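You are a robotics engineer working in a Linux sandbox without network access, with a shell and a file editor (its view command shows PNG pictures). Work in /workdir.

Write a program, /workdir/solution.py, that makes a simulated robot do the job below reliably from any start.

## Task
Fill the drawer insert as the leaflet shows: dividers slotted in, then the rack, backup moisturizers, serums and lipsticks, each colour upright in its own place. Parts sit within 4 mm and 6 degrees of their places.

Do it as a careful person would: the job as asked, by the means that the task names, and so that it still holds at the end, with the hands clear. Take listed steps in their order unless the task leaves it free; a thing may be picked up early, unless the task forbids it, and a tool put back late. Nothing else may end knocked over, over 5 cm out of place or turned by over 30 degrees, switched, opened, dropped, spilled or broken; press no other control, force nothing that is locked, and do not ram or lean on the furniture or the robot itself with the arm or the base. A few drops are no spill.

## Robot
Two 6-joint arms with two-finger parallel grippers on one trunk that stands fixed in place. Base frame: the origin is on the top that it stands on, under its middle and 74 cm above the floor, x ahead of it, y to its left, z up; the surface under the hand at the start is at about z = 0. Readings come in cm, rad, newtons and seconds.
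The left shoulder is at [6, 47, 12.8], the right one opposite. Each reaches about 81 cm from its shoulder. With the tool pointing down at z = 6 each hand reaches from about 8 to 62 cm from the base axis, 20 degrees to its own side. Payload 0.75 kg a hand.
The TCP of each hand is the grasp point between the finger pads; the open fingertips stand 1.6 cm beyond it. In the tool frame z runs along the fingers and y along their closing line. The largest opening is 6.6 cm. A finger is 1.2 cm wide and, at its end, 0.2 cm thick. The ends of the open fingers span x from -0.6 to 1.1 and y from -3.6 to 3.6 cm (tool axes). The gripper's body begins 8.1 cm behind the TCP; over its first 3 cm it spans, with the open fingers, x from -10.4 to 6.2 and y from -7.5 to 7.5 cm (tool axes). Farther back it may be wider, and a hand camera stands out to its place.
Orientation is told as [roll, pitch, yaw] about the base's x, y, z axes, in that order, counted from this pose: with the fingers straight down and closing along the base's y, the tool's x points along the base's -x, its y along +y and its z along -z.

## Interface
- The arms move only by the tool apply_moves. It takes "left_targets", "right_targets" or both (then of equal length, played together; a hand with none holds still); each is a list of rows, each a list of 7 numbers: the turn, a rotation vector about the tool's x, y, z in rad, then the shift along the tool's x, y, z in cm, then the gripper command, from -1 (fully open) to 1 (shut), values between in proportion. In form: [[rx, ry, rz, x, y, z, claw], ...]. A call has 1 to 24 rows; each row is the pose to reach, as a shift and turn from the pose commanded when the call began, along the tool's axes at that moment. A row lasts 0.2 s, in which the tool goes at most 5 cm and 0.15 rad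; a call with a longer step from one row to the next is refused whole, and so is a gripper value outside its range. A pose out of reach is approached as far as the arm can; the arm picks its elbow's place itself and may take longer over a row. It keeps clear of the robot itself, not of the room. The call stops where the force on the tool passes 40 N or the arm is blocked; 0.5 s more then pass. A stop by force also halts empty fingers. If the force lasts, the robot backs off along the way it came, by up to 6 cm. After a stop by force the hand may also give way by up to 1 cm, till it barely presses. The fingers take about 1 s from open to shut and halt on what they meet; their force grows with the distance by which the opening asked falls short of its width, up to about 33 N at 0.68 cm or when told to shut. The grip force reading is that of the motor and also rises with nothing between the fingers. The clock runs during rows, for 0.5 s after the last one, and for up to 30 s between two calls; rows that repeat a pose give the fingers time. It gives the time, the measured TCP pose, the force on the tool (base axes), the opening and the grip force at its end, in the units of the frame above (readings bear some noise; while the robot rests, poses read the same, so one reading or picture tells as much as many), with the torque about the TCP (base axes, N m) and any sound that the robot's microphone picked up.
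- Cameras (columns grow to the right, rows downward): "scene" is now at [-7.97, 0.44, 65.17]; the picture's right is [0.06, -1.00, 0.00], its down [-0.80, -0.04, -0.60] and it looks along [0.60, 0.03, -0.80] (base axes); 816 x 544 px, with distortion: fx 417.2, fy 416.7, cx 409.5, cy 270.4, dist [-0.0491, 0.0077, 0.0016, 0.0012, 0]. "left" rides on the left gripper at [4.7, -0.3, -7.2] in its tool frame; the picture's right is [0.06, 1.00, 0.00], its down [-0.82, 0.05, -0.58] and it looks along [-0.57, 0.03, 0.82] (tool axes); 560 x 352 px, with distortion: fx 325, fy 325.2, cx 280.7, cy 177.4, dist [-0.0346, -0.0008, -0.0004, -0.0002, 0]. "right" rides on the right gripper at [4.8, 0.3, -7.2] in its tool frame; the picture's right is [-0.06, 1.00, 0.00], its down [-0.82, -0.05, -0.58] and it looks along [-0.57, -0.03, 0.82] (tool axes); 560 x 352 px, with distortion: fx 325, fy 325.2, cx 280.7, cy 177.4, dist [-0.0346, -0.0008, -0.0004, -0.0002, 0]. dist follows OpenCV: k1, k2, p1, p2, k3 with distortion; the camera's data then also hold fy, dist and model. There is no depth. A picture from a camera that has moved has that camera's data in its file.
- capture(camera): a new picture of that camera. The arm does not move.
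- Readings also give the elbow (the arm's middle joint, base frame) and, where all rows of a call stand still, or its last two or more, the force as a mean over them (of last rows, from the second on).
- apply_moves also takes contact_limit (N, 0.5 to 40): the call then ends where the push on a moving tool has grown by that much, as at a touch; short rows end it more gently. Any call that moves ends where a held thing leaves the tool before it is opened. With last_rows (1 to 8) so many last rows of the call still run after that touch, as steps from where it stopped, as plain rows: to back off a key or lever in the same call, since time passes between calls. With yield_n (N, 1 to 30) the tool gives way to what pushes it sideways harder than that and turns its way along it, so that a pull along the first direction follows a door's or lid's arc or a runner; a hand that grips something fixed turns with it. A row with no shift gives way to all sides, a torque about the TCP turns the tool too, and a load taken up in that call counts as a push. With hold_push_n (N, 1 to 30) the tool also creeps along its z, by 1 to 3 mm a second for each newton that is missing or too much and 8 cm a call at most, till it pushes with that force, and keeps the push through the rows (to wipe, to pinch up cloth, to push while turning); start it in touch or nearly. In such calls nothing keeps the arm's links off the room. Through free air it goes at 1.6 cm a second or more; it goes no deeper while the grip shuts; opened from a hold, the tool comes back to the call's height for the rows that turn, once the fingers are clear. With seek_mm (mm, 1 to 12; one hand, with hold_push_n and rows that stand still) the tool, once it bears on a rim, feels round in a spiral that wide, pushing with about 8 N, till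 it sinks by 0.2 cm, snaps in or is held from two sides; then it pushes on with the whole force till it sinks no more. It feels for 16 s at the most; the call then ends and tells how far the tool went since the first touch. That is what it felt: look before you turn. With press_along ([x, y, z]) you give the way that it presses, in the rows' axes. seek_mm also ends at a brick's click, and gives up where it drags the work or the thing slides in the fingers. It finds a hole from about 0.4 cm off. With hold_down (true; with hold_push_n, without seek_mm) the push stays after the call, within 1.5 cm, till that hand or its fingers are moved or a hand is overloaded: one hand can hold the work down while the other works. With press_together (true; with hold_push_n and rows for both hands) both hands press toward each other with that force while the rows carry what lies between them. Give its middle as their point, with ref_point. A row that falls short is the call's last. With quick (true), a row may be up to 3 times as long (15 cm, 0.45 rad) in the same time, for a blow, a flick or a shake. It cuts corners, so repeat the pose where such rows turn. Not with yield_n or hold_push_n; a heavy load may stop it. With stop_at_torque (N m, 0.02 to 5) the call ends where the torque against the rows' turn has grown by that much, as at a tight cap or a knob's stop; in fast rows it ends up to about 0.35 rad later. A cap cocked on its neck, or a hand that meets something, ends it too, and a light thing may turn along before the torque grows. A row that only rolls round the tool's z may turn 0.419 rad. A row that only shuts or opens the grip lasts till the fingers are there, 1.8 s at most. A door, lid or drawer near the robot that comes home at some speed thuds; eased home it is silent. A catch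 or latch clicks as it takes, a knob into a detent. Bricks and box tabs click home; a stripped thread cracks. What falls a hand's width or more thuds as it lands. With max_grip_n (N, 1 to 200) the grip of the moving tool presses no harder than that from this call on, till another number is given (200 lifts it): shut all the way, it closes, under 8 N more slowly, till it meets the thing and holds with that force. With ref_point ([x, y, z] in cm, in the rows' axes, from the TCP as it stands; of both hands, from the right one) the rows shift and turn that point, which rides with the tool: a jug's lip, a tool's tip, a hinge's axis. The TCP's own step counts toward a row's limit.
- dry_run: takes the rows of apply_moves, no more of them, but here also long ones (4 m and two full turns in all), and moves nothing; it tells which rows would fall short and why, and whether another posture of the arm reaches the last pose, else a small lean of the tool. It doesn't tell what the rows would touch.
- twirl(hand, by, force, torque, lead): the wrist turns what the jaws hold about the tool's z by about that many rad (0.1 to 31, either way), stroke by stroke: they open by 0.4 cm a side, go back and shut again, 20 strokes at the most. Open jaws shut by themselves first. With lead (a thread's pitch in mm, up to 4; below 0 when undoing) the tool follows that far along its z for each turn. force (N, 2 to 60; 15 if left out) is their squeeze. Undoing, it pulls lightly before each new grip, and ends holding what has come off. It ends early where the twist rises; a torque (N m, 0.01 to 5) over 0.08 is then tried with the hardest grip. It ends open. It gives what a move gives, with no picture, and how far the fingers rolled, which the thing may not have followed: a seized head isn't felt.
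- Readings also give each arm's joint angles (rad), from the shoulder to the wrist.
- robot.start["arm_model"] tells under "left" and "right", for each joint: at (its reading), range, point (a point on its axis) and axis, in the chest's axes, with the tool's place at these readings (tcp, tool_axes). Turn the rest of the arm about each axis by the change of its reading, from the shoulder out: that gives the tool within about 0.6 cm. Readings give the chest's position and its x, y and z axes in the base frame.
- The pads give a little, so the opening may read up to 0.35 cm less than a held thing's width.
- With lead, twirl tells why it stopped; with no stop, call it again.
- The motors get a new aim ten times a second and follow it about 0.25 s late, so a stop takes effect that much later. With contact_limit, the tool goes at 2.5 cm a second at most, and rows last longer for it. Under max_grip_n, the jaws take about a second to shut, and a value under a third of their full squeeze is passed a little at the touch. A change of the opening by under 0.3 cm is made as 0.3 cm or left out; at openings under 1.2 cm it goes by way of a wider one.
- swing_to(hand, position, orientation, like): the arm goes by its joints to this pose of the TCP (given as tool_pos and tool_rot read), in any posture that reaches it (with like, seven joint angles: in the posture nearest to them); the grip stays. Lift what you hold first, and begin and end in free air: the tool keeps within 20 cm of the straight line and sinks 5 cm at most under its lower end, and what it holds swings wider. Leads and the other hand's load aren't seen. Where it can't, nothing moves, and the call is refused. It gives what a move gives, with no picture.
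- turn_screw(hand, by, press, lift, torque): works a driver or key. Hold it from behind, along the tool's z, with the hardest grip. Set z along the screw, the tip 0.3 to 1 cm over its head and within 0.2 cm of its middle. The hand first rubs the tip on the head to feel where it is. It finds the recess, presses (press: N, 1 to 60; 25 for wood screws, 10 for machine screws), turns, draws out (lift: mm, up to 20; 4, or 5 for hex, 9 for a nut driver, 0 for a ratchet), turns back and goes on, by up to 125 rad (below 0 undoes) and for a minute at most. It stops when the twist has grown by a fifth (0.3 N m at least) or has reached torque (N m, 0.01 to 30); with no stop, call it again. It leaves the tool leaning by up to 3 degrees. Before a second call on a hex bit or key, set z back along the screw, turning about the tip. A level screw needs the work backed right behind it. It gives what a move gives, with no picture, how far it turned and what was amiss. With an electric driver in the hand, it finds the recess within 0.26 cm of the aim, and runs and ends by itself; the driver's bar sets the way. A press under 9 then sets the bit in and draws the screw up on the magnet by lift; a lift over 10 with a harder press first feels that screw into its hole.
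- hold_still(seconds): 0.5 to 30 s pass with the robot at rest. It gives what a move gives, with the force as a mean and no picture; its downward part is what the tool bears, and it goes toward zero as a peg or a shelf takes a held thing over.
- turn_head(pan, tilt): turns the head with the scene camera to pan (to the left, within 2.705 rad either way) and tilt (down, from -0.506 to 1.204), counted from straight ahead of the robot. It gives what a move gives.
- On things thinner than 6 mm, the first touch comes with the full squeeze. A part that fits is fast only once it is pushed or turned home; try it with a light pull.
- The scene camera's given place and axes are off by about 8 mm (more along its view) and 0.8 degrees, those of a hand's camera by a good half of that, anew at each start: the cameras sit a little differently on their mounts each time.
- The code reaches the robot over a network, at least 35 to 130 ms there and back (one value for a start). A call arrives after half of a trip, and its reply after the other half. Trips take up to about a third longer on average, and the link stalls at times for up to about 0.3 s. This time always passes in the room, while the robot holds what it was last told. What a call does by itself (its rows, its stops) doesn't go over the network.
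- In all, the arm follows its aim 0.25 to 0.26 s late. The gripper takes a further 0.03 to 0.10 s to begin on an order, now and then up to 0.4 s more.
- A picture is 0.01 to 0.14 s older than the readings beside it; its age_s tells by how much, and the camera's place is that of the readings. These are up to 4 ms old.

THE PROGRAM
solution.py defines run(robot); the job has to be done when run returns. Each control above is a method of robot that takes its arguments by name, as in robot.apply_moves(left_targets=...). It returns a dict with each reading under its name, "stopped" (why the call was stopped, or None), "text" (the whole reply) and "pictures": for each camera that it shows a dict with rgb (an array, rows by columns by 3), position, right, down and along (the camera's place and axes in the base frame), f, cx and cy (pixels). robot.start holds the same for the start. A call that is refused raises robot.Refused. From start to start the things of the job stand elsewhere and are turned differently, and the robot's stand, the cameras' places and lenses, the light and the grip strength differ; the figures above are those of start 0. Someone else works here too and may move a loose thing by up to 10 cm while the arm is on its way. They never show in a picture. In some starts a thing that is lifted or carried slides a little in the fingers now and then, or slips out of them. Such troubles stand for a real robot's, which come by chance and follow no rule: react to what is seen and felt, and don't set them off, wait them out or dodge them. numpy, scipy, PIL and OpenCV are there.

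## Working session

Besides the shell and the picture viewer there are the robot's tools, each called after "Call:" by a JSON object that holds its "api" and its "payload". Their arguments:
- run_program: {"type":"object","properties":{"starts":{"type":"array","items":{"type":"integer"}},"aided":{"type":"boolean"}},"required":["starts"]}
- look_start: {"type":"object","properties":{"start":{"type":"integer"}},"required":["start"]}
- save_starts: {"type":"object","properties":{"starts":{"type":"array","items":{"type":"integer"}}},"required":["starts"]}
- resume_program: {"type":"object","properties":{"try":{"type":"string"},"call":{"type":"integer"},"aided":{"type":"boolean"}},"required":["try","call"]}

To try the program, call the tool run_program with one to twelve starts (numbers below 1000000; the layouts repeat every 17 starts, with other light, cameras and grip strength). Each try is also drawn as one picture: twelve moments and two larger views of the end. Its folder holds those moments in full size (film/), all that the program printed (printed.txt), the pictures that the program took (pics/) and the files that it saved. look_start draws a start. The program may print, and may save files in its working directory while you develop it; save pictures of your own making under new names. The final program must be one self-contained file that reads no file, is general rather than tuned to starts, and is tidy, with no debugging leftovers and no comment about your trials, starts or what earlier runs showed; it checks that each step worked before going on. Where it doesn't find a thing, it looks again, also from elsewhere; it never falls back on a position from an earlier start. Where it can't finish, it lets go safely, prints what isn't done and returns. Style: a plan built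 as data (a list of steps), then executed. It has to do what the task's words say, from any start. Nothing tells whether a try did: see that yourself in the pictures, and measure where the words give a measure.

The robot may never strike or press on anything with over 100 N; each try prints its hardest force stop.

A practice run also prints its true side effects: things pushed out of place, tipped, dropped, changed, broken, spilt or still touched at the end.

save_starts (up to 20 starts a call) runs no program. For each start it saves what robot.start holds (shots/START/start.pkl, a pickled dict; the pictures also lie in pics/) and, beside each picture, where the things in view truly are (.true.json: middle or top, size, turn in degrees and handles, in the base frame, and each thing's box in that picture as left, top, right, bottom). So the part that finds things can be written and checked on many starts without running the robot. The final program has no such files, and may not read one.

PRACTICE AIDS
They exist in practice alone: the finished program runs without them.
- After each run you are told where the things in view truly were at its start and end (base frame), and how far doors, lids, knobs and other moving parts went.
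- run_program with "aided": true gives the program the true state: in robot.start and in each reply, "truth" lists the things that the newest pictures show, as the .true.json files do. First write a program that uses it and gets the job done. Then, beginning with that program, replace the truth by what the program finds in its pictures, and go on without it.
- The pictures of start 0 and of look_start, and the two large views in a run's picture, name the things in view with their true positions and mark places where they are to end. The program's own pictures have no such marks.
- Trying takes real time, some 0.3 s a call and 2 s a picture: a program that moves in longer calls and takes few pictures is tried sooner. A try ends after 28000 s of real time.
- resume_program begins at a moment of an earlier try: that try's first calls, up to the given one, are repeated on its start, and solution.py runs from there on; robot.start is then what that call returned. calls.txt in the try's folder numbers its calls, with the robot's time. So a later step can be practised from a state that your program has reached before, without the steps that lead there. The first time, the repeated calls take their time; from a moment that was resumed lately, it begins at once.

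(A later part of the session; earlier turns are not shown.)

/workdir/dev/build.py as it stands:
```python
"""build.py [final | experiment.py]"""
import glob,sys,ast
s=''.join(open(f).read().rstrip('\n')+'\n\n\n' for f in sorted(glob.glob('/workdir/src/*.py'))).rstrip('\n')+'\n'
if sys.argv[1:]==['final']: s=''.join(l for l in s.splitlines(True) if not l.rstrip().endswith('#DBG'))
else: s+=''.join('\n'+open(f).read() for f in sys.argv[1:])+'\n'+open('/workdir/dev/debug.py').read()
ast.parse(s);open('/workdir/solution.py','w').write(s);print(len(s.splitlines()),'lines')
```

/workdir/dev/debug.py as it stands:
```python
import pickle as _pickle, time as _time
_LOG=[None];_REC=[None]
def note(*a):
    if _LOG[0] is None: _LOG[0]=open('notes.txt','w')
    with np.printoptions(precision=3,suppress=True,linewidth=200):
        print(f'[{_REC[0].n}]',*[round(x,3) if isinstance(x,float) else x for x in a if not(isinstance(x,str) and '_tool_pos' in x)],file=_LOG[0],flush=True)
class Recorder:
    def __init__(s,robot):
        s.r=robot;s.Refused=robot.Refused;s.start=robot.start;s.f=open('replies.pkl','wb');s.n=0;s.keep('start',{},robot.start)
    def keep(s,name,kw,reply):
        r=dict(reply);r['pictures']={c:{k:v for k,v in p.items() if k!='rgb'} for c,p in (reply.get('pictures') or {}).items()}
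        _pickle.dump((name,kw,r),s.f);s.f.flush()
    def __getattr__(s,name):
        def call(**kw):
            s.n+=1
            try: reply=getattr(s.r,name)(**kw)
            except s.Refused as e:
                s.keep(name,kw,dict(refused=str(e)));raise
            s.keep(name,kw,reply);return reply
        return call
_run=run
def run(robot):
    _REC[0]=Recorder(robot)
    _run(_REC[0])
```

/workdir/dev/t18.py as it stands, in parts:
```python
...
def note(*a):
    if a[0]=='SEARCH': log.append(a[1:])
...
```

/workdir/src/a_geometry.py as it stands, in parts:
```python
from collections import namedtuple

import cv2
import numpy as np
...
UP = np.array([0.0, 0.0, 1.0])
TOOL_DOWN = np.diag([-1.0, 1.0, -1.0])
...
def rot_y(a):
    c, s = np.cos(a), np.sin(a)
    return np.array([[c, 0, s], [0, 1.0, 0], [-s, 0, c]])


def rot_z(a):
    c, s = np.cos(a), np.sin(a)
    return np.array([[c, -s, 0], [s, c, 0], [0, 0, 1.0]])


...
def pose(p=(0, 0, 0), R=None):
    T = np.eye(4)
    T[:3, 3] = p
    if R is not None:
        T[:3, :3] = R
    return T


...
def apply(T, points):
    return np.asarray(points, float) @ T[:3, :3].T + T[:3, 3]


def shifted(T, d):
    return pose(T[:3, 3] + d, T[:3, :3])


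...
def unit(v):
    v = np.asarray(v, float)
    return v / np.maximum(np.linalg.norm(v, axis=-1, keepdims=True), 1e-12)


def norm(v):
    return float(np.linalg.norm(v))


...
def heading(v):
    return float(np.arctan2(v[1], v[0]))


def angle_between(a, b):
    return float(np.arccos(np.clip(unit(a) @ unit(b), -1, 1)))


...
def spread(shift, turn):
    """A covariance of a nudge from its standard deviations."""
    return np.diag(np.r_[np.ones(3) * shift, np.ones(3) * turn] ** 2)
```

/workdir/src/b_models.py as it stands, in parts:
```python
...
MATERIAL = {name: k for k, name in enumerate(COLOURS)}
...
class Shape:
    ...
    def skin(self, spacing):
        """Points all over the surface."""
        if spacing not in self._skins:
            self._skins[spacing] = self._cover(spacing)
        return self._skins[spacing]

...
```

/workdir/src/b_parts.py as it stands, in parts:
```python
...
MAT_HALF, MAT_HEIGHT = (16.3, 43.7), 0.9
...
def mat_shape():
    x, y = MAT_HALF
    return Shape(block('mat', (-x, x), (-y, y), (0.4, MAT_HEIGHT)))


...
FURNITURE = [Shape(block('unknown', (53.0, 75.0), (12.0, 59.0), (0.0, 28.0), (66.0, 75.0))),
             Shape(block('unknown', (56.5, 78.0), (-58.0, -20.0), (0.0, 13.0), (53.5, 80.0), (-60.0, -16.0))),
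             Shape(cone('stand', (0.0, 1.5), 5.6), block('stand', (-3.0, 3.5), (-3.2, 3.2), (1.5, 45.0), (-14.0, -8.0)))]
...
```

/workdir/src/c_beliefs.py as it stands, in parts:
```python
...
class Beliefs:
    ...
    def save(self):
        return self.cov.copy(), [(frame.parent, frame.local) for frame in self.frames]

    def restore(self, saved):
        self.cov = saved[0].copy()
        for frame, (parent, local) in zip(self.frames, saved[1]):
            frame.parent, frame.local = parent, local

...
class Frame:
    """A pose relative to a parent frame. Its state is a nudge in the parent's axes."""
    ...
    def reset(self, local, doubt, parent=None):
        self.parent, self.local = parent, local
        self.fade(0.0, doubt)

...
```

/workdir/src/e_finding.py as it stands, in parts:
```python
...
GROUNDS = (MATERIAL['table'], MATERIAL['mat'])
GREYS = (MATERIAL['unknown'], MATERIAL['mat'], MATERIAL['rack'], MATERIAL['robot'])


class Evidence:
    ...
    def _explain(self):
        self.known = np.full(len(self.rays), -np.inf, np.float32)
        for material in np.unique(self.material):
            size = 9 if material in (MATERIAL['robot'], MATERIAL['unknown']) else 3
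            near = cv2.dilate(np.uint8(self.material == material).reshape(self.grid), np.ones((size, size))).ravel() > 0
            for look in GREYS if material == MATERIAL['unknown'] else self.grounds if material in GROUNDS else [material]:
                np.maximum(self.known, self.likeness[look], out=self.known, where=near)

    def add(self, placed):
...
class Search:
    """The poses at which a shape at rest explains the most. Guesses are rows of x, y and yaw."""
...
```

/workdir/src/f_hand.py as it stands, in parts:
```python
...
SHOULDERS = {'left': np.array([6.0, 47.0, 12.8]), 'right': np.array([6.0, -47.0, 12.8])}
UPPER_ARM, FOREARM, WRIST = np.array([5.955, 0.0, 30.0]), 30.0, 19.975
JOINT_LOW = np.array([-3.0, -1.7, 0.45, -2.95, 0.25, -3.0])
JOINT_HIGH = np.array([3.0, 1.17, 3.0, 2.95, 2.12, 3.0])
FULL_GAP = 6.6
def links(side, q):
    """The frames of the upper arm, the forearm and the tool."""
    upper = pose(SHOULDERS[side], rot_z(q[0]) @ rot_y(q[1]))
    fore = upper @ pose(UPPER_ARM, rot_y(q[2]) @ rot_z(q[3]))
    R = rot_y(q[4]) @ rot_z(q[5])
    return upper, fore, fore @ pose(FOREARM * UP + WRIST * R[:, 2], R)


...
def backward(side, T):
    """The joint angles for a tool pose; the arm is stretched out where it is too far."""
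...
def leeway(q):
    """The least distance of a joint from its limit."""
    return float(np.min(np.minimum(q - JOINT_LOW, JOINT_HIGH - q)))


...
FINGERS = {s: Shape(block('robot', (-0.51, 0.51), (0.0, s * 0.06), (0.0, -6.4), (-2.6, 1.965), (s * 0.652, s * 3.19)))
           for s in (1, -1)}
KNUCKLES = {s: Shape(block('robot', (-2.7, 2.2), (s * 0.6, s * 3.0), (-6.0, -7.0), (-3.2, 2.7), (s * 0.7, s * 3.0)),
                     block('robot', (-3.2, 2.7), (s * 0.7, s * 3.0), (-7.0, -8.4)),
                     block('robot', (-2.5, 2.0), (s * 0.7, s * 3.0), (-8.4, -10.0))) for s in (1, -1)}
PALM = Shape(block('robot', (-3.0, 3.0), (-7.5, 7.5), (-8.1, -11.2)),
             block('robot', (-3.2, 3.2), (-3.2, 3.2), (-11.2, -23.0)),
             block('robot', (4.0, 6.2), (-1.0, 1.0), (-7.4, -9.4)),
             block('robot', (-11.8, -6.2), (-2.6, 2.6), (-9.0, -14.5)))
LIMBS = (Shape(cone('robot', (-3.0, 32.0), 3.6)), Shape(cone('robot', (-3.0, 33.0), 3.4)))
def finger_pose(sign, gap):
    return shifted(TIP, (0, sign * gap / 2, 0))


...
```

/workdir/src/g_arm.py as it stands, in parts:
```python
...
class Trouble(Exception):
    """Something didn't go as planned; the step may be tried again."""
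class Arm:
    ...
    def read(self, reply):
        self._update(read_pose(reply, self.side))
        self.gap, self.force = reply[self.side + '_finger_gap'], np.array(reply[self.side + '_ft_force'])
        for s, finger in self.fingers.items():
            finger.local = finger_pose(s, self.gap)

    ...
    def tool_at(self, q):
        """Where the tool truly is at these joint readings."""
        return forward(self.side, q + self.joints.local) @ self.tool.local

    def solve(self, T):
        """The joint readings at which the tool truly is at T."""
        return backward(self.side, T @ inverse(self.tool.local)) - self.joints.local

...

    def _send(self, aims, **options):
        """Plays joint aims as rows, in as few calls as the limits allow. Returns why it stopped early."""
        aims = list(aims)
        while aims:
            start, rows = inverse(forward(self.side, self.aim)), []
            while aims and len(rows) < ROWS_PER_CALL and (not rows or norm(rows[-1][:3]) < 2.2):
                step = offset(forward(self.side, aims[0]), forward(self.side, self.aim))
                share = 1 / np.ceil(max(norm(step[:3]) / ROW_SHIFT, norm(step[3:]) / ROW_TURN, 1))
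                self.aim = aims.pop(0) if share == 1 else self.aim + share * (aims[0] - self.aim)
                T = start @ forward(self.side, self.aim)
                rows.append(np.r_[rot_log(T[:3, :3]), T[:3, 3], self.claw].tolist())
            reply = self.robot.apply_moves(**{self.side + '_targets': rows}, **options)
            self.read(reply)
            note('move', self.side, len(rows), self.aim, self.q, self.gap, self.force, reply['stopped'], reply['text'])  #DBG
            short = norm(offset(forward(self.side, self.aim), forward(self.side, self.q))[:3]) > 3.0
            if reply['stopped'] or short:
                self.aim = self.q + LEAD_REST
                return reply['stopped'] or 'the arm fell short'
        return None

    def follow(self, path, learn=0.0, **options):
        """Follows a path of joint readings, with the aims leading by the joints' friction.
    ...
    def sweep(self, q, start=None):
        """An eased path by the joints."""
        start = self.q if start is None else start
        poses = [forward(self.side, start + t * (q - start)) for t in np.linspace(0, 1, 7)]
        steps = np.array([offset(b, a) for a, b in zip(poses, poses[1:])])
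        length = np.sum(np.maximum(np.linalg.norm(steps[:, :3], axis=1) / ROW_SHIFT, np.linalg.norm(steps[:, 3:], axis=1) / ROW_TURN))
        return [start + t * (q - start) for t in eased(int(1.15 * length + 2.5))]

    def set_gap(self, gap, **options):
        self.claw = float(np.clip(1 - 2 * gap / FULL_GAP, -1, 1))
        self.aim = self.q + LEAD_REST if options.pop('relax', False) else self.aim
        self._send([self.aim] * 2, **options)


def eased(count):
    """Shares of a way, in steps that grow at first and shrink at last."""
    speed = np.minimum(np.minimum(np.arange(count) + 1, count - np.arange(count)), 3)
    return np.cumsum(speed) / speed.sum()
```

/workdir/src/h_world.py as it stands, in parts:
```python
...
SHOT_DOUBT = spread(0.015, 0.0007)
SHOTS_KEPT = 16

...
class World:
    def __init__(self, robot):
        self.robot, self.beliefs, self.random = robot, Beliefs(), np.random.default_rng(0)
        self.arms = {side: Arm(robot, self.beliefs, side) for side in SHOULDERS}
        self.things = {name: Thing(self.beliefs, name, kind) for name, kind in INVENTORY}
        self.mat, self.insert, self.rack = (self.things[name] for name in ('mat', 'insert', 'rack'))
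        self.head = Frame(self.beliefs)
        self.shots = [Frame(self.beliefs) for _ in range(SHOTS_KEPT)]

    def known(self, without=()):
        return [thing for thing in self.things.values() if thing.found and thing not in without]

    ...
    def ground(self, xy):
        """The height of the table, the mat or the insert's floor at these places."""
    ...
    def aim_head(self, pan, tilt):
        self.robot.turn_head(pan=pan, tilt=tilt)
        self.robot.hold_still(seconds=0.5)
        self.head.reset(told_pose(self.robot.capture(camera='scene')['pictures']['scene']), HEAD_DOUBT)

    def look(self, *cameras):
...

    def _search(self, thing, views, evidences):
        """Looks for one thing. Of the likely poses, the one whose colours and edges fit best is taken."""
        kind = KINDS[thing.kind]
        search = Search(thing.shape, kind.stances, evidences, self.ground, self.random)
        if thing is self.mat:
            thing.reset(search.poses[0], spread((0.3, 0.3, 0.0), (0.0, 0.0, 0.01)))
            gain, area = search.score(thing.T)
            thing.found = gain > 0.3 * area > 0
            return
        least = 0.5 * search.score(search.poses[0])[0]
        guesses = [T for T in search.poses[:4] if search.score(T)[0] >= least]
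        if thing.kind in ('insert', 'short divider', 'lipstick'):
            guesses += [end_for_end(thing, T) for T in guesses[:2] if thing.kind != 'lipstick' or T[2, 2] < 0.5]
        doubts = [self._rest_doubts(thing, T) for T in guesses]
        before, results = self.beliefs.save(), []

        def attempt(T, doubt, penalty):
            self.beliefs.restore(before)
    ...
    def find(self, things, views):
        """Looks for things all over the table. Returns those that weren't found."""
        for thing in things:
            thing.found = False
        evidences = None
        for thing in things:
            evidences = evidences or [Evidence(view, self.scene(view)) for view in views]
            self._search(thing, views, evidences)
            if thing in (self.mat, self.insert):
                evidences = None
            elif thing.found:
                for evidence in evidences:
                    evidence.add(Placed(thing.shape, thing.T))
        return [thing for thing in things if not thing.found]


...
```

View /workdir/v/b.png

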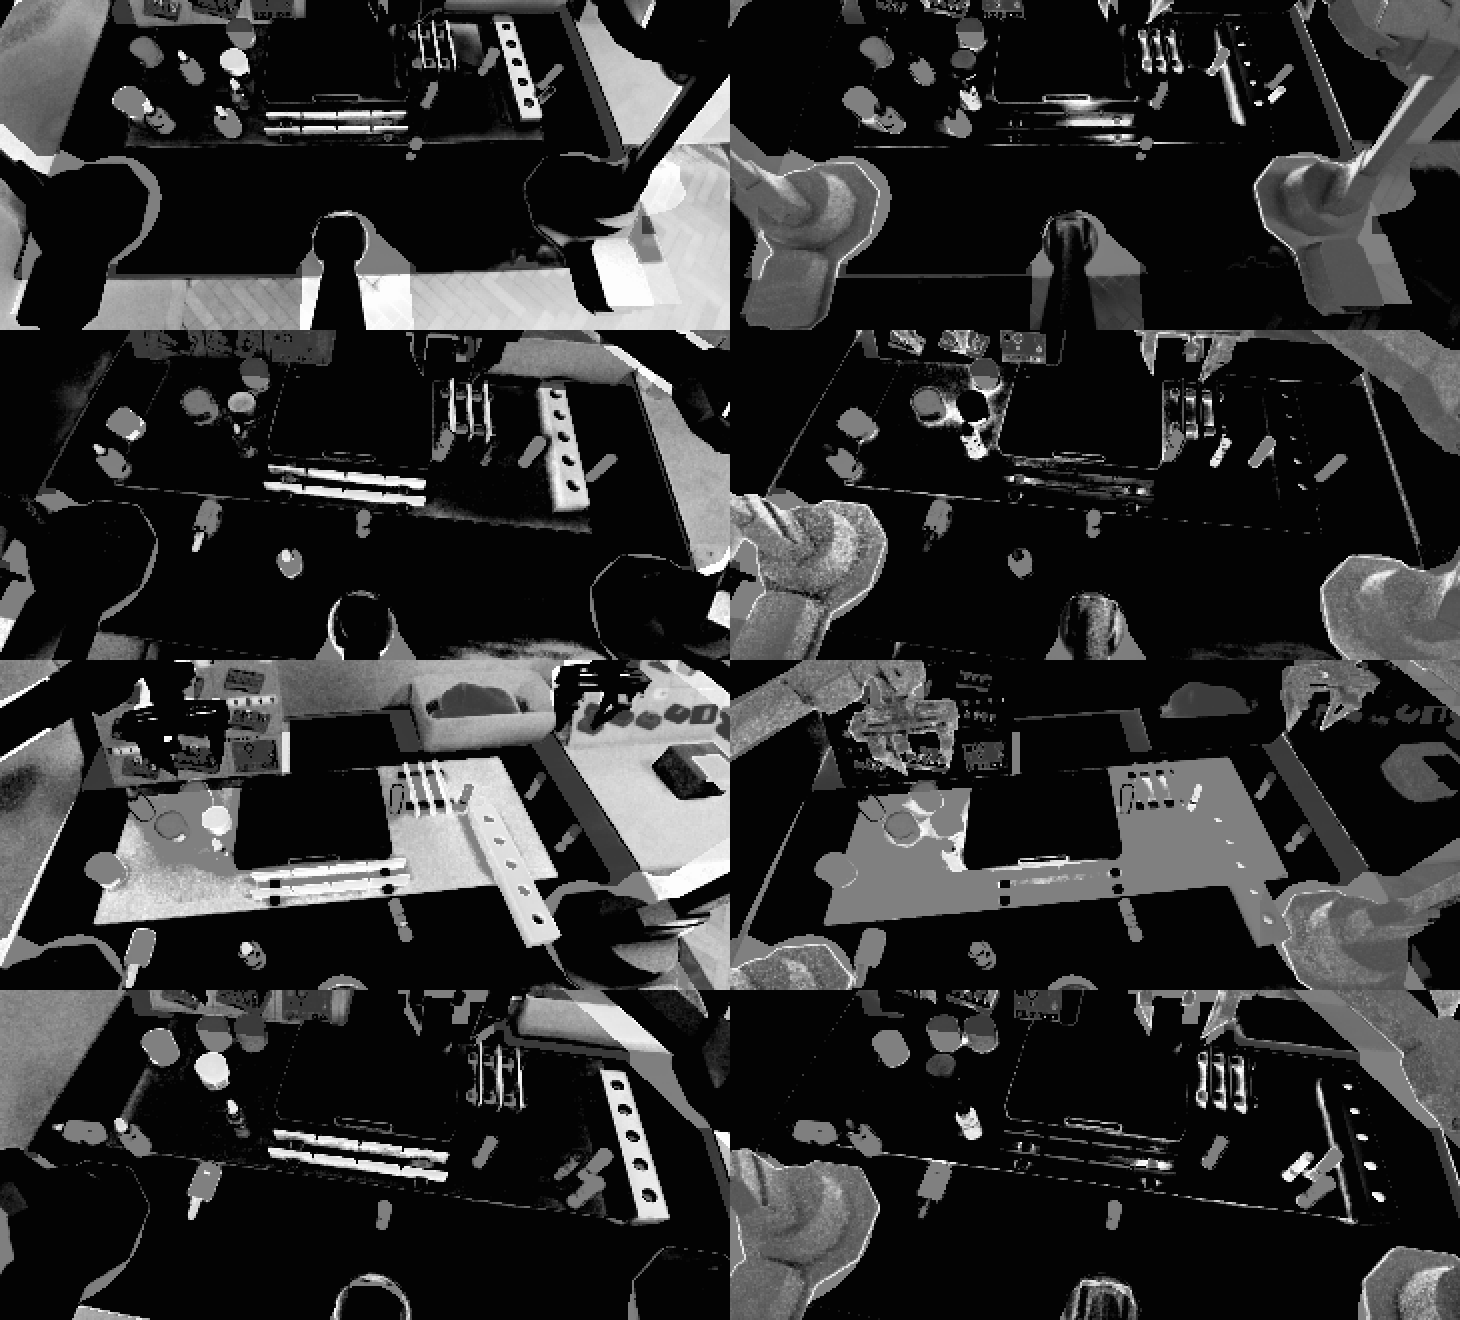

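```bash
cd /workdir; export OMP_NUM_THREADS=1
python3 - <<'EOF'
s=open('src/e_finding.py').read()
s=s.replace("GREYS = (MATERIAL['unknown'], MATERIAL['mat'], MATERIAL['rack'], MATERIAL['robot'])\n","")
s=s.replace('''            for look in GREYS if material == MATERIAL['unknown'] else self.grounds if material in GROUNDS else [material]:
                np.maximum(self.known, self.likeness[look], out=self.known, where=near)
''','''            like = self.likeness[list(self.grounds) if material in GROUNDS else [material]].max(0)
            np.maximum(self.known, self.best - 0.3 if material == MATERIAL['unknown'] else like, out=self.known, where=near)
''')
open('src/e_finding.py','w').write(s)
s=open('src/b_parts.py').read()
s=s.replace("(0.4, MAT_HEIGHT)))","(MAT_HEIGHT - 0.1, MAT_HEIGHT)))")
open('src/b_parts.py','w').write(s)
s=open('src/h_world.py').read()
a=s.index("        if thing is self.mat:");b=s.index("        least = 0.5")
s=s[:a]+s[b:]
s=s.replace('''    def _search(self, thing, views, evidences):''','''    def _search_mat(self, views, evidences):
        """The mat's edges are rounded, so they aren't allowed to correct the cameras."""
        search = Search(self.mat.shape, [UPRIGHT], evidences, self.ground, self.random)
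        before, self.mat.found = self.beliefs.save(), True
        self.mat.reset(search.poses[0], spread((0.8, 2.5, 0.0), (0.0, 0.0, 0.02)))
        support = self.fit(views, [self.mat], 4).support()[0]
        T = self.mat.T
        self.beliefs.restore(before)
        self.mat.reset(T, spread(0.0, 0.0))
        self.mat.found = support > 0.15
        note('SEARCH', 'mat', T[:2, 3], support)  #DBG

    def _search(self, thing, views, evidences):''')
s=s.replace('''            self._search(thing, views, evidences)
''','''            if thing is self.mat:
                self._search_mat(views, evidences)
            else:
                self._search(thing, views, evidences)
''')
open('src/h_world.py','w').write(s)
s=open('src/g_arm.py').read()
s=s.replace('''    def _send(self''','''    def skin(self, q, gap=None, whole=False):
        """Points on the hand and the forearm, or on the whole arm."""
        upper, fore, _ = links(self.side, q + self.joints.local)
        parts = [apply(self.tool_at(q), hand_skin(self.gap if gap is None else gap)), apply(fore, LIMBS[1].skin(2.0))]
        return np.concatenate(parts + [apply(upper, LIMBS[0].skin(2.0))] * whole)

    def _send(self''')
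open('src/g_arm.py','w').write(s)
s=open('src/f_hand.py').read()
s+='''

def hand_skin(gap):
    """Points all over the hand, in the tool's frame."""
    parts = [apply(finger_pose(s, gap), shapes[s].skin(spacing))
             for shapes, spacing in ((FINGERS, 0.45), (KNUCKLES, 1.0)) for s in (1, -1)]
    return np.concatenate(parts + [PALM.skin(1.2)])
'''
open('src/f_hand.py','w').write(s)
EOF
cat > src/i_motion.py <<'EOF'
# ----------------------------------------------------------------------------
# Getting about without touching anything
# ----------------------------------------------------------------------------

FURNITURE_POINTS = cKDTree(np.concatenate([shape.skin(0.6) for shape in FURNITURE]))
TALLEST = 11.0
ARM_GAP = 3.5
WRIST_REACH = 59.3


class Obstacles:
    """Distances from points to the things that stand around. Where one is missing, it may be anywhere."""

    def __init__(self, world, without=()):
        things = [t for t in world.known(without) if t is not world.mat and t.parent is None]
        points = np.concatenate([apply(t.T, t.shape.skin(0.25)) for t in things] + [[(0.0, 0.0, -9.0)]])
        self.world, self.tree, self.top = world, cKDTree(points), points[:, 2].max()

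    def clearance(self, points, most=2.5):
        near = points[points[:, 2] < self.top + most]
        distances = [self.tree.query(near, distance_upper_bound=most)[0],
                     FURNITURE_POINTS.query(points, distance_upper_bound=most)[0], [most]]
        return float(np.concatenate(distances).min())

    def headroom(self, points):
        """How far the points are above the ground, or above all that may stand there unseen."""
        if self.world.unexplored:
            return float(points[:, 2].min() - TALLEST)
        low = points[points[:, 2] < points[:, 2].min() + 2.0]
        return float(np.min(low[:, 2] - self.world.ground(low[:, :2])))


def raised(arm, q, rise):
    """The joints for the tool that much higher; it gives way towards the shoulder where the reach ends."""
    T = shifted(arm.tool_at(q), rise * UP)
    w = T[:3, 3] - WRIST * T[:3, 2] - SHOULDERS[arm.side]
    reach = max(WRIST_REACH, norm(w - rise * UP))
    excess = max(0.0, np.hypot(w[0], w[1]) - np.sqrt(max(reach ** 2 - w[2] ** 2, 1.0)))
    return np.clip(arm.solve(shifted(T, -excess * unit(w * [1, 1, 0]))), JOINT_LOW, JOINT_HIGH)


def moving_points(arm, q):
    """Points on the arm and on what it holds."""
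    points = [arm.skin(q)]
    if arm.load is not None:
        points.append(apply(arm.tool_at(q) @ arm.load.local, arm.load.shape.skin(0.6)))
    return np.concatenate(points)


def arm_distance(world, arm, qs, other_q=None):
    """How near an arm comes to the other one along a path."""
    other = world.other(arm)
    other_q = other.q if other_q is None else other_q
    tree = cKDTree(np.r_[other.skin(other_q, whole=True), moving_points(other, other_q)][::2])
    return min(tree.query(np.r_[arm.skin(q, whole=True), moving_points(arm, q)][::3], distance_upper_bound=12.0)[0].min() for q in qs)


def route(world, arm, goal):
    """The lowest clear path to these joints: straight up, across by the joints, and straight down."""
    obstacles = Obstacles(world)

    def room(q):
        points = moving_points(arm, q)
        return min(obstacles.clearance(points), obstacles.headroom(points))

    def climb(q, level):
        rise = level - moving_points(arm, q)[:, 2].min()
        return [q] + [raised(arm, q, rise * t) for t in eased(int(rise / 3.0 + 2.0))] if rise > 0.5 else [q]

    for level in (0.0, 5.0, 7.5, 10.0, 13.0, 16.0, 20.0, 25.0, 31.0):
        up, down = climb(arm.q, level), climb(goal, level)
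        across = [up[-1]] + arm.sweep(down[-1], up[-1])
        probes = [(a + b) / 2 for a, b in zip(across, across[1:])] + across
        if all(room(q) > 1.8 for q in probes) and all(room(q) > min(room(way[0]) - 0.2, 1.0) for way in (up, down) for q in way):
            return up[1:] + (across if len(up) > 1 else across[1:]) + (down[::-1] if len(down) > 1 else [])
    raise Trouble(f'no clear way for the {arm.side} arm')


def travel(world, arm, goal):
    """Takes an arm to these joints; the other one makes way first if it has to."""
    path = route(world, arm, goal)
    other = world.other(arm)
    if arm_distance(world, arm, path) < ARM_GAP and norm(other.q - rest_joints(other)) > 0.2:
        rest(world, other)
    if arm_distance(world, arm, path) < 0.5 * ARM_GAP:
        raise Trouble('the arms are in the way of each other')
    arm.follow(path, learn=0.7)


def outward(arm, p, lean=0.0, turn=0.0):
    """A tool pose that faces away from the shoulder, with the fingers leaning outward."""
    return pose(p, rot_z(heading(p - SHOULDERS[arm.side]) + turn) @ rot_y(-lean) @ TOOL_DOWN)


def rest_joints(arm):
    return backward(arm.side, outward(arm, SHOULDERS[arm.side] * [1.0, 0.9, 0.0] + [17.0, 0.0, 28.0]))


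def rest(world, arm):
    if norm(arm.q - rest_joints(arm)) > 0.2:
        arm.follow(route(world, arm, rest_joints(arm)), learn=0.7)


def viewpoint(world, arm, target, distance, tilt, turn, obstacles=None):
    """The joints at which the hand's camera looks at a point, tilted from straight down; or None."""
    obstacles = obstacles or Obstacles(world)
    target = np.asarray(target, float)
    R = outward(arm, target, angle_between(arm.camera.local[:3, 2], UP) * -1 + tilt, turn)[:3, :3]
    camera = pose(R=R) @ arm.camera.local
    for reach in distance * np.array([1.0, 1.1, 0.9, 1.2, 1.35]):
        q = arm.solve(pose(target - reach * camera[:3, 2] - camera[:3, 3], R))
        if leeway(q) > 0.05 and q[2] < 2.6:
            points = arm.skin(q)
            if obstacles.headroom(points) > 2.0 and obstacles.clearance(points, 4.0) >= 4.0:
                return q
    return None
EOF
cat > src/j_survey.py <<'EOF'
# ----------------------------------------------------------------------------
# Getting to know the arms and the table
# ----------------------------------------------------------------------------

HEAD_TILT = 0.95

# Views for the left arm, mirrored for the right one: (distance, tilt, turn) and (x, y) of what is looked at.
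INSERT_VIEWS = ((32.0, 0.6, 0.0), (32.0, 0.6, 0.8), (34.0, 0.85, -0.4), (30.0, 0.3, 0.3))
TABLE_VIEWS = (((42.0, 22.0), (32.0, 0.6, -0.7)), ((36.0, 40.0), (36.0, 0.3, 0.3)), ((20.0, 14.0), (36.0, 0.5, 0.0)))
FURTHER_VIEWS = (((40.0, 46.0), (30.0, 0.25, -0.8)), ((26.0, 30.0), (30.0, 0.2, 1.0)), ((14.0, 24.0), (30.0, 0.3, 0.0)),
                 ((46.0, 14.0), (30.0, 0.3, 0.3)))


def look_from(world, arm, target, how):
    """Takes a picture of a point with the hand's camera, if the arm can."""
    distance, tilt, turn = how
    q = viewpoint(world, arm, target, distance, tilt, turn * np.sign(SHOULDERS[arm.side][1]))
    note('VIEWPOINT', arm.side, np.array(target), how, q)  #DBG
    if q is None:
        return []
    travel(world, arm, q)
    return world.look(arm.side)


def look_around(world, stations):
    views = []
    for arm in world.arms.values():
        for (x, y), how in stations:
            views += look_from(world, arm, (x, y * np.sign(SHOULDERS[arm.side][1]), 2.0), how)
        rest(world, arm)
    return views


def calibrate(world, arm):
    """Learns where the camera sits on the hand from the fingers, and where the arm truly is from the insert."""
    for how in INSERT_VIEWS:
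        views = look_from(world, arm, world.insert.middle, how)
        if views and how is INSERT_VIEWS[0]:
            for gap in (4.3, 2.3, FULL_GAP):
                arm.set_gap(gap)
                views = world.look(arm.side)
                fit = world.fit(views, arm.fingers.values())
                note('FINGERS', arm.side, fit.support())  #DBG
        if views:
            fit = world.fit(views, [world.insert], 4)
            note('CALIBRATE', arm.side, fit.support(), norm(fit.moved), arm.joints.local)  #DBG


def survey(world):
    for arm in world.arms.values():
        rest(world, arm)
    world.aim_head(0.0, HEAD_TILT)
    world.find([world.mat, world.insert], world.look('scene'))
    for arm in world.arms.values():
        calibrate(world, arm)
        rest(world, arm)
    views = look_around(world, TABLE_VIEWS) + world.look('scene')
    return world.find([t for t in world.things.values() if t is not world.insert], views)
EOF
python3 - <<'EOF'
s=open('/workdir/src/h_world.py').read()
s=s.replace('''    def known(self''','''    def other(self, arm):
        return next(other for other in self.arms.values() if other is not arm)

    def known(self''')
s=s.replace("        self.head = Frame(self.beliefs)\n","        self.head, self.unexplored = Frame(self.beliefs), True\n")
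open('/workdir/src/h_world.py','w').write(s)
s=open('/workdir/src/i_motion.py').read()
s=s.replace("angle_between(arm.camera.local[:3, 2], UP) * -1 + tilt","tilt - angle_between(arm.camera.local[:3, 2], UP)")
open('/workdir/src/i_motion.py','w').write(s)
EOF
cat > dev/t20.py <<'EOF'
exec(open('/workdir/dev/t18.py').read())
W=World(R(0));t=time.time()
for arm in W.arms.values():
    sg=np.sign(SHOULDERS[arm.side][1]);print(arm.side,'rest',rest_joints(arm),len(route(W,arm,rest_joints(arm))),time.time()-t)
    for tg,how in [((39.7,5.4*sg),h) for h in INSERT_VIEWS]+list(TABLE_VIEWS+FURTHER_VIEWS):
        q=viewpoint(W,arm,(tg[0],tg[1]*sg,2),how[0],how[1],how[2]*sg)
        if q is None: print(tg,how,None);continue
        T=arm.tool_at(q);C=T@arm.camera.local;print(tg,how,q.round(2),T[:3,3].round(0),C[:3,2].round(2))
EOF
python3 dev/t20.py
```

```text
left rest [-0.27  -0.584  1.924  0.     1.802 -0.   ] 6 0.023412227630615234
(39.7, np.float64(5.4)) (32.0, 0.6, 0.0) [-0.9   0.15  1.43 -0.    1.57 -0.02] [31. 15. 21.] [ 0.38 -0.42 -0.83]
(39.7, np.float64(5.4)) (32.0, 0.6, 0.8) [-1.1   0.36  1.14 -0.01  1.65 -1.02] [26.  6. 21.] [ 0.56 -0.02 -0.83]
(39.7, np.float64(5.4)) (34.0, 0.85, -0.4) [-0.62 -0.1   1.84 -0.16  1.21  0.71] [34. 24. 19.] [ 0.24 -0.71 -0.66]
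(39.7, np.float64(5.4)) (30.0, 0.3, 0.3) None
(42.0, 22.0) (32.0, 0.6, -0.7) [-0.37 -0.05  1.69  0.01  1.51  0.93] [38. 35. 21.] [ 0.18 -0.54 -0.83]
(36.0, 40.0) (36.0, 0.3, 0.3) [-0.27 -0.22  1.67 -0.11  1.99 -0.38] [28. 39. 28.] [ 0.29  0.05 -0.96]
(20.0, 14.0) (36.0, 0.5, 0.0) [-1.2  -0.36  1.84 -0.    1.78 -0.03] [14. 26. 26.] [ 0.22 -0.43 -0.88]
(40.0, 46.0) (30.0, 0.25, -0.8) [-0.07 -0.04  1.66  0.25  1.78  0.77] [36. 50. 23.] [ 0.19 -0.16 -0.97]
(26.0, 30.0) (30.0, 0.2, 1.0) [-0.61 -0.23  1.88 -0.33  1.75 -0.92] [22. 28. 23.] [ 0.18  0.09 -0.98]
(14.0, 24.0) (30.0, 0.3, 0.0) [-1.26 -0.39  2.01 -0.01  1.83 -0.02] [11. 30. 22.] [ 0.13 -0.27 -0.96]
(46.0, 14.0) (30.0, 0.3, 0.3) [-0.69  0.66  0.73 -0.1   2.05 -0.34] [41. 16. 19.] [ 0.28 -0.08 -0.96]
right rest [ 0.27  -0.584  1.924  0.     1.802  0.   ] 15 0.0813593864440918
(39.7, np.float64(-5.4)) (32.0, 0.6, 0.0) [1.02 0.5  0.91 0.   1.75 0.02] [32. -5. 21.] [ 0.33  0.45 -0.83]
(39.7, np.float64(-5.4)) (32.0, 0.6, 0.8) None
(39.7, np.float64(-5.4)) (34.0, 0.85, -0.4) [ 0.79  0.17  1.51  0.14  1.27 -0.64] [ 36. -13.  19.] [ 0.16  0.73 -0.66]
(39.7, np.float64(-5.4)) (30.0, 0.3, 0.3) None
(42.0, 22.0) (32.0, 0.6, -0.7) [ 0.38 -0.06  1.69 -0.01  1.51 -0.93] [ 38. -35.  21.] [ 0.18  0.53 -0.83]
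(36.0, 40.0) (36.0, 0.3, 0.3) [ 0.28 -0.22  1.67  0.12  1.99  0.39] [ 28. -38.  28.] [ 0.29 -0.06 -0.95]
(20.0, 14.0) (36.0, 0.5, 0.0) [ 1.21 -0.36  1.84  0.    1.78  0.04] [ 14. -26.  26.] [ 0.22  0.43 -0.88]
(40.0, 46.0) (30.0, 0.25, -0.8) [ 0.08 -0.04  1.67 -0.25  1.78 -0.77] [ 36. -50.  23.] [ 0.19  0.16 -0.97]
(26.0, 30.0) (30.0, 0.2, 1.0) [ 0.62 -0.23  1.87  0.33  1.75  0.93] [ 22. -28.  23.] [ 0.18 -0.09 -0.98]
(14.0, 24.0) (30.0, 0.3, 0.0) [ 1.27 -0.39  2.01  0.01  1.84  0.03] [ 11. -30.  22.] [ 0.13  0.27 -0.95]
(46.0, 14.0) (30.0, 0.3, 0.3) [0.7  0.66 0.73 0.11 2.05 0.34] [ 40. -16.  19.] [ 0.29  0.08 -0.95]
```

```bash
cd /workdir; export OMP_NUM_THREADS=1
python3 - <<'EOF'
s=open('src/i_motion.py').read()
a=s.index("def viewpoint(")
s=s[:a]+'''def viewpoints(world, arm, target, distance, tilt, turn):
    """Joints at which the hand's camera looks at a point, about so far tilted from straight down."""
    obstacles, target = Obstacles(world), np.asarray(target, float)
    for more, share in product((0.0, 0.15, 0.3), (1.0, 0.6)):
        R = outward(arm, target, tilt + more - angle_between(arm.camera.local[:3, 2], UP), turn * share)[:3, :3]
        camera = pose(R=R) @ arm.camera.local
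        for reach in distance * np.array([1.0, 1.1, 0.9, 1.2, 1.35]):
            q = arm.solve(pose(target - reach * camera[:3, 2] - camera[:3, 3], R))
            if leeway(q) > 0.05 and q[2] < 2.6:
                points = arm.skin(q)
                if obstacles.headroom(points) > 2.0 and obstacles.clearance(points, 4.0) >= 4.0:
                    yield q
'''
open('src/i_motion.py','w').write(s)
s=open('src/a_geometry.py').read()
s=s.replace("from collections import namedtuple\n","from collections import namedtuple\nfrom itertools import product\n")
open('src/a_geometry.py','w').write(s)
s=open('src/j_survey.py').read()
s=s.replace("q = viewpoint(world, arm, target, distance, tilt, turn * np.sign(SHOULDERS[arm.side][1]))","q = next(viewpoints(world, arm, target, distance, tilt, turn * np.sign(SHOULDERS[arm.side][1])), None)")
s=s.replace("INSERT_VIEWS = ((32.0, 0.6, 0.0), (32.0, 0.6, 0.8), (34.0, 0.85, -0.4), (30.0, 0.3, 0.3))","INSERT_VIEWS = ((32.0, 0.6, 0.0), (32.0, 0.7, 0.7), (34.0, 0.85, -0.5))")
s=s.replace("views = look_from(world, arm, world.insert.middle, how)","views = look_from(world, arm, world.insert.middle + SHOULDERS[arm.side] * [0.0, 0.1, 0.0], how)")
a=s.index("def look_around");b=s.index("def calibrate")
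s=s[:a]+'''def look_around(world, arm, stations):
    views = []
    for (x, y), how in stations:
        views += look_from(world, arm, (x, y * np.sign(SHOULDERS[arm.side][1]), 2.0), how)
    rest(world, arm)
    return views


'''+s[b:]
a=s.index("    for arm in world.arms.values():\n        calibrate")
s=s[:a]+'''    views = []
    for arm in world.arms.values():
        calibrate(world, arm)
        views += look_around(world, arm, TABLE_VIEWS)
    views += world.look('scene')
    return world.find([t for t in world.things.values() if t is not world.insert], views)
'''
open('src/j_survey.py','w').write(s)
s=open('src/h_world.py').read()
s=s.replace("SHOTS_KEPT = 16","SHOTS_KEPT = 20")
open('src/h_world.py','w').write(s)
EOF
cat > dev/x_survey.py <<'EOF'
def run(robot):
    world=World(robot);t=_time.process_time()
    print('missing',[t.name for t in survey(world)],round(_time.process_time()-t))
EOF
python3 dev/build.py dev/x_survey.py
```

```text
1539 lines
```

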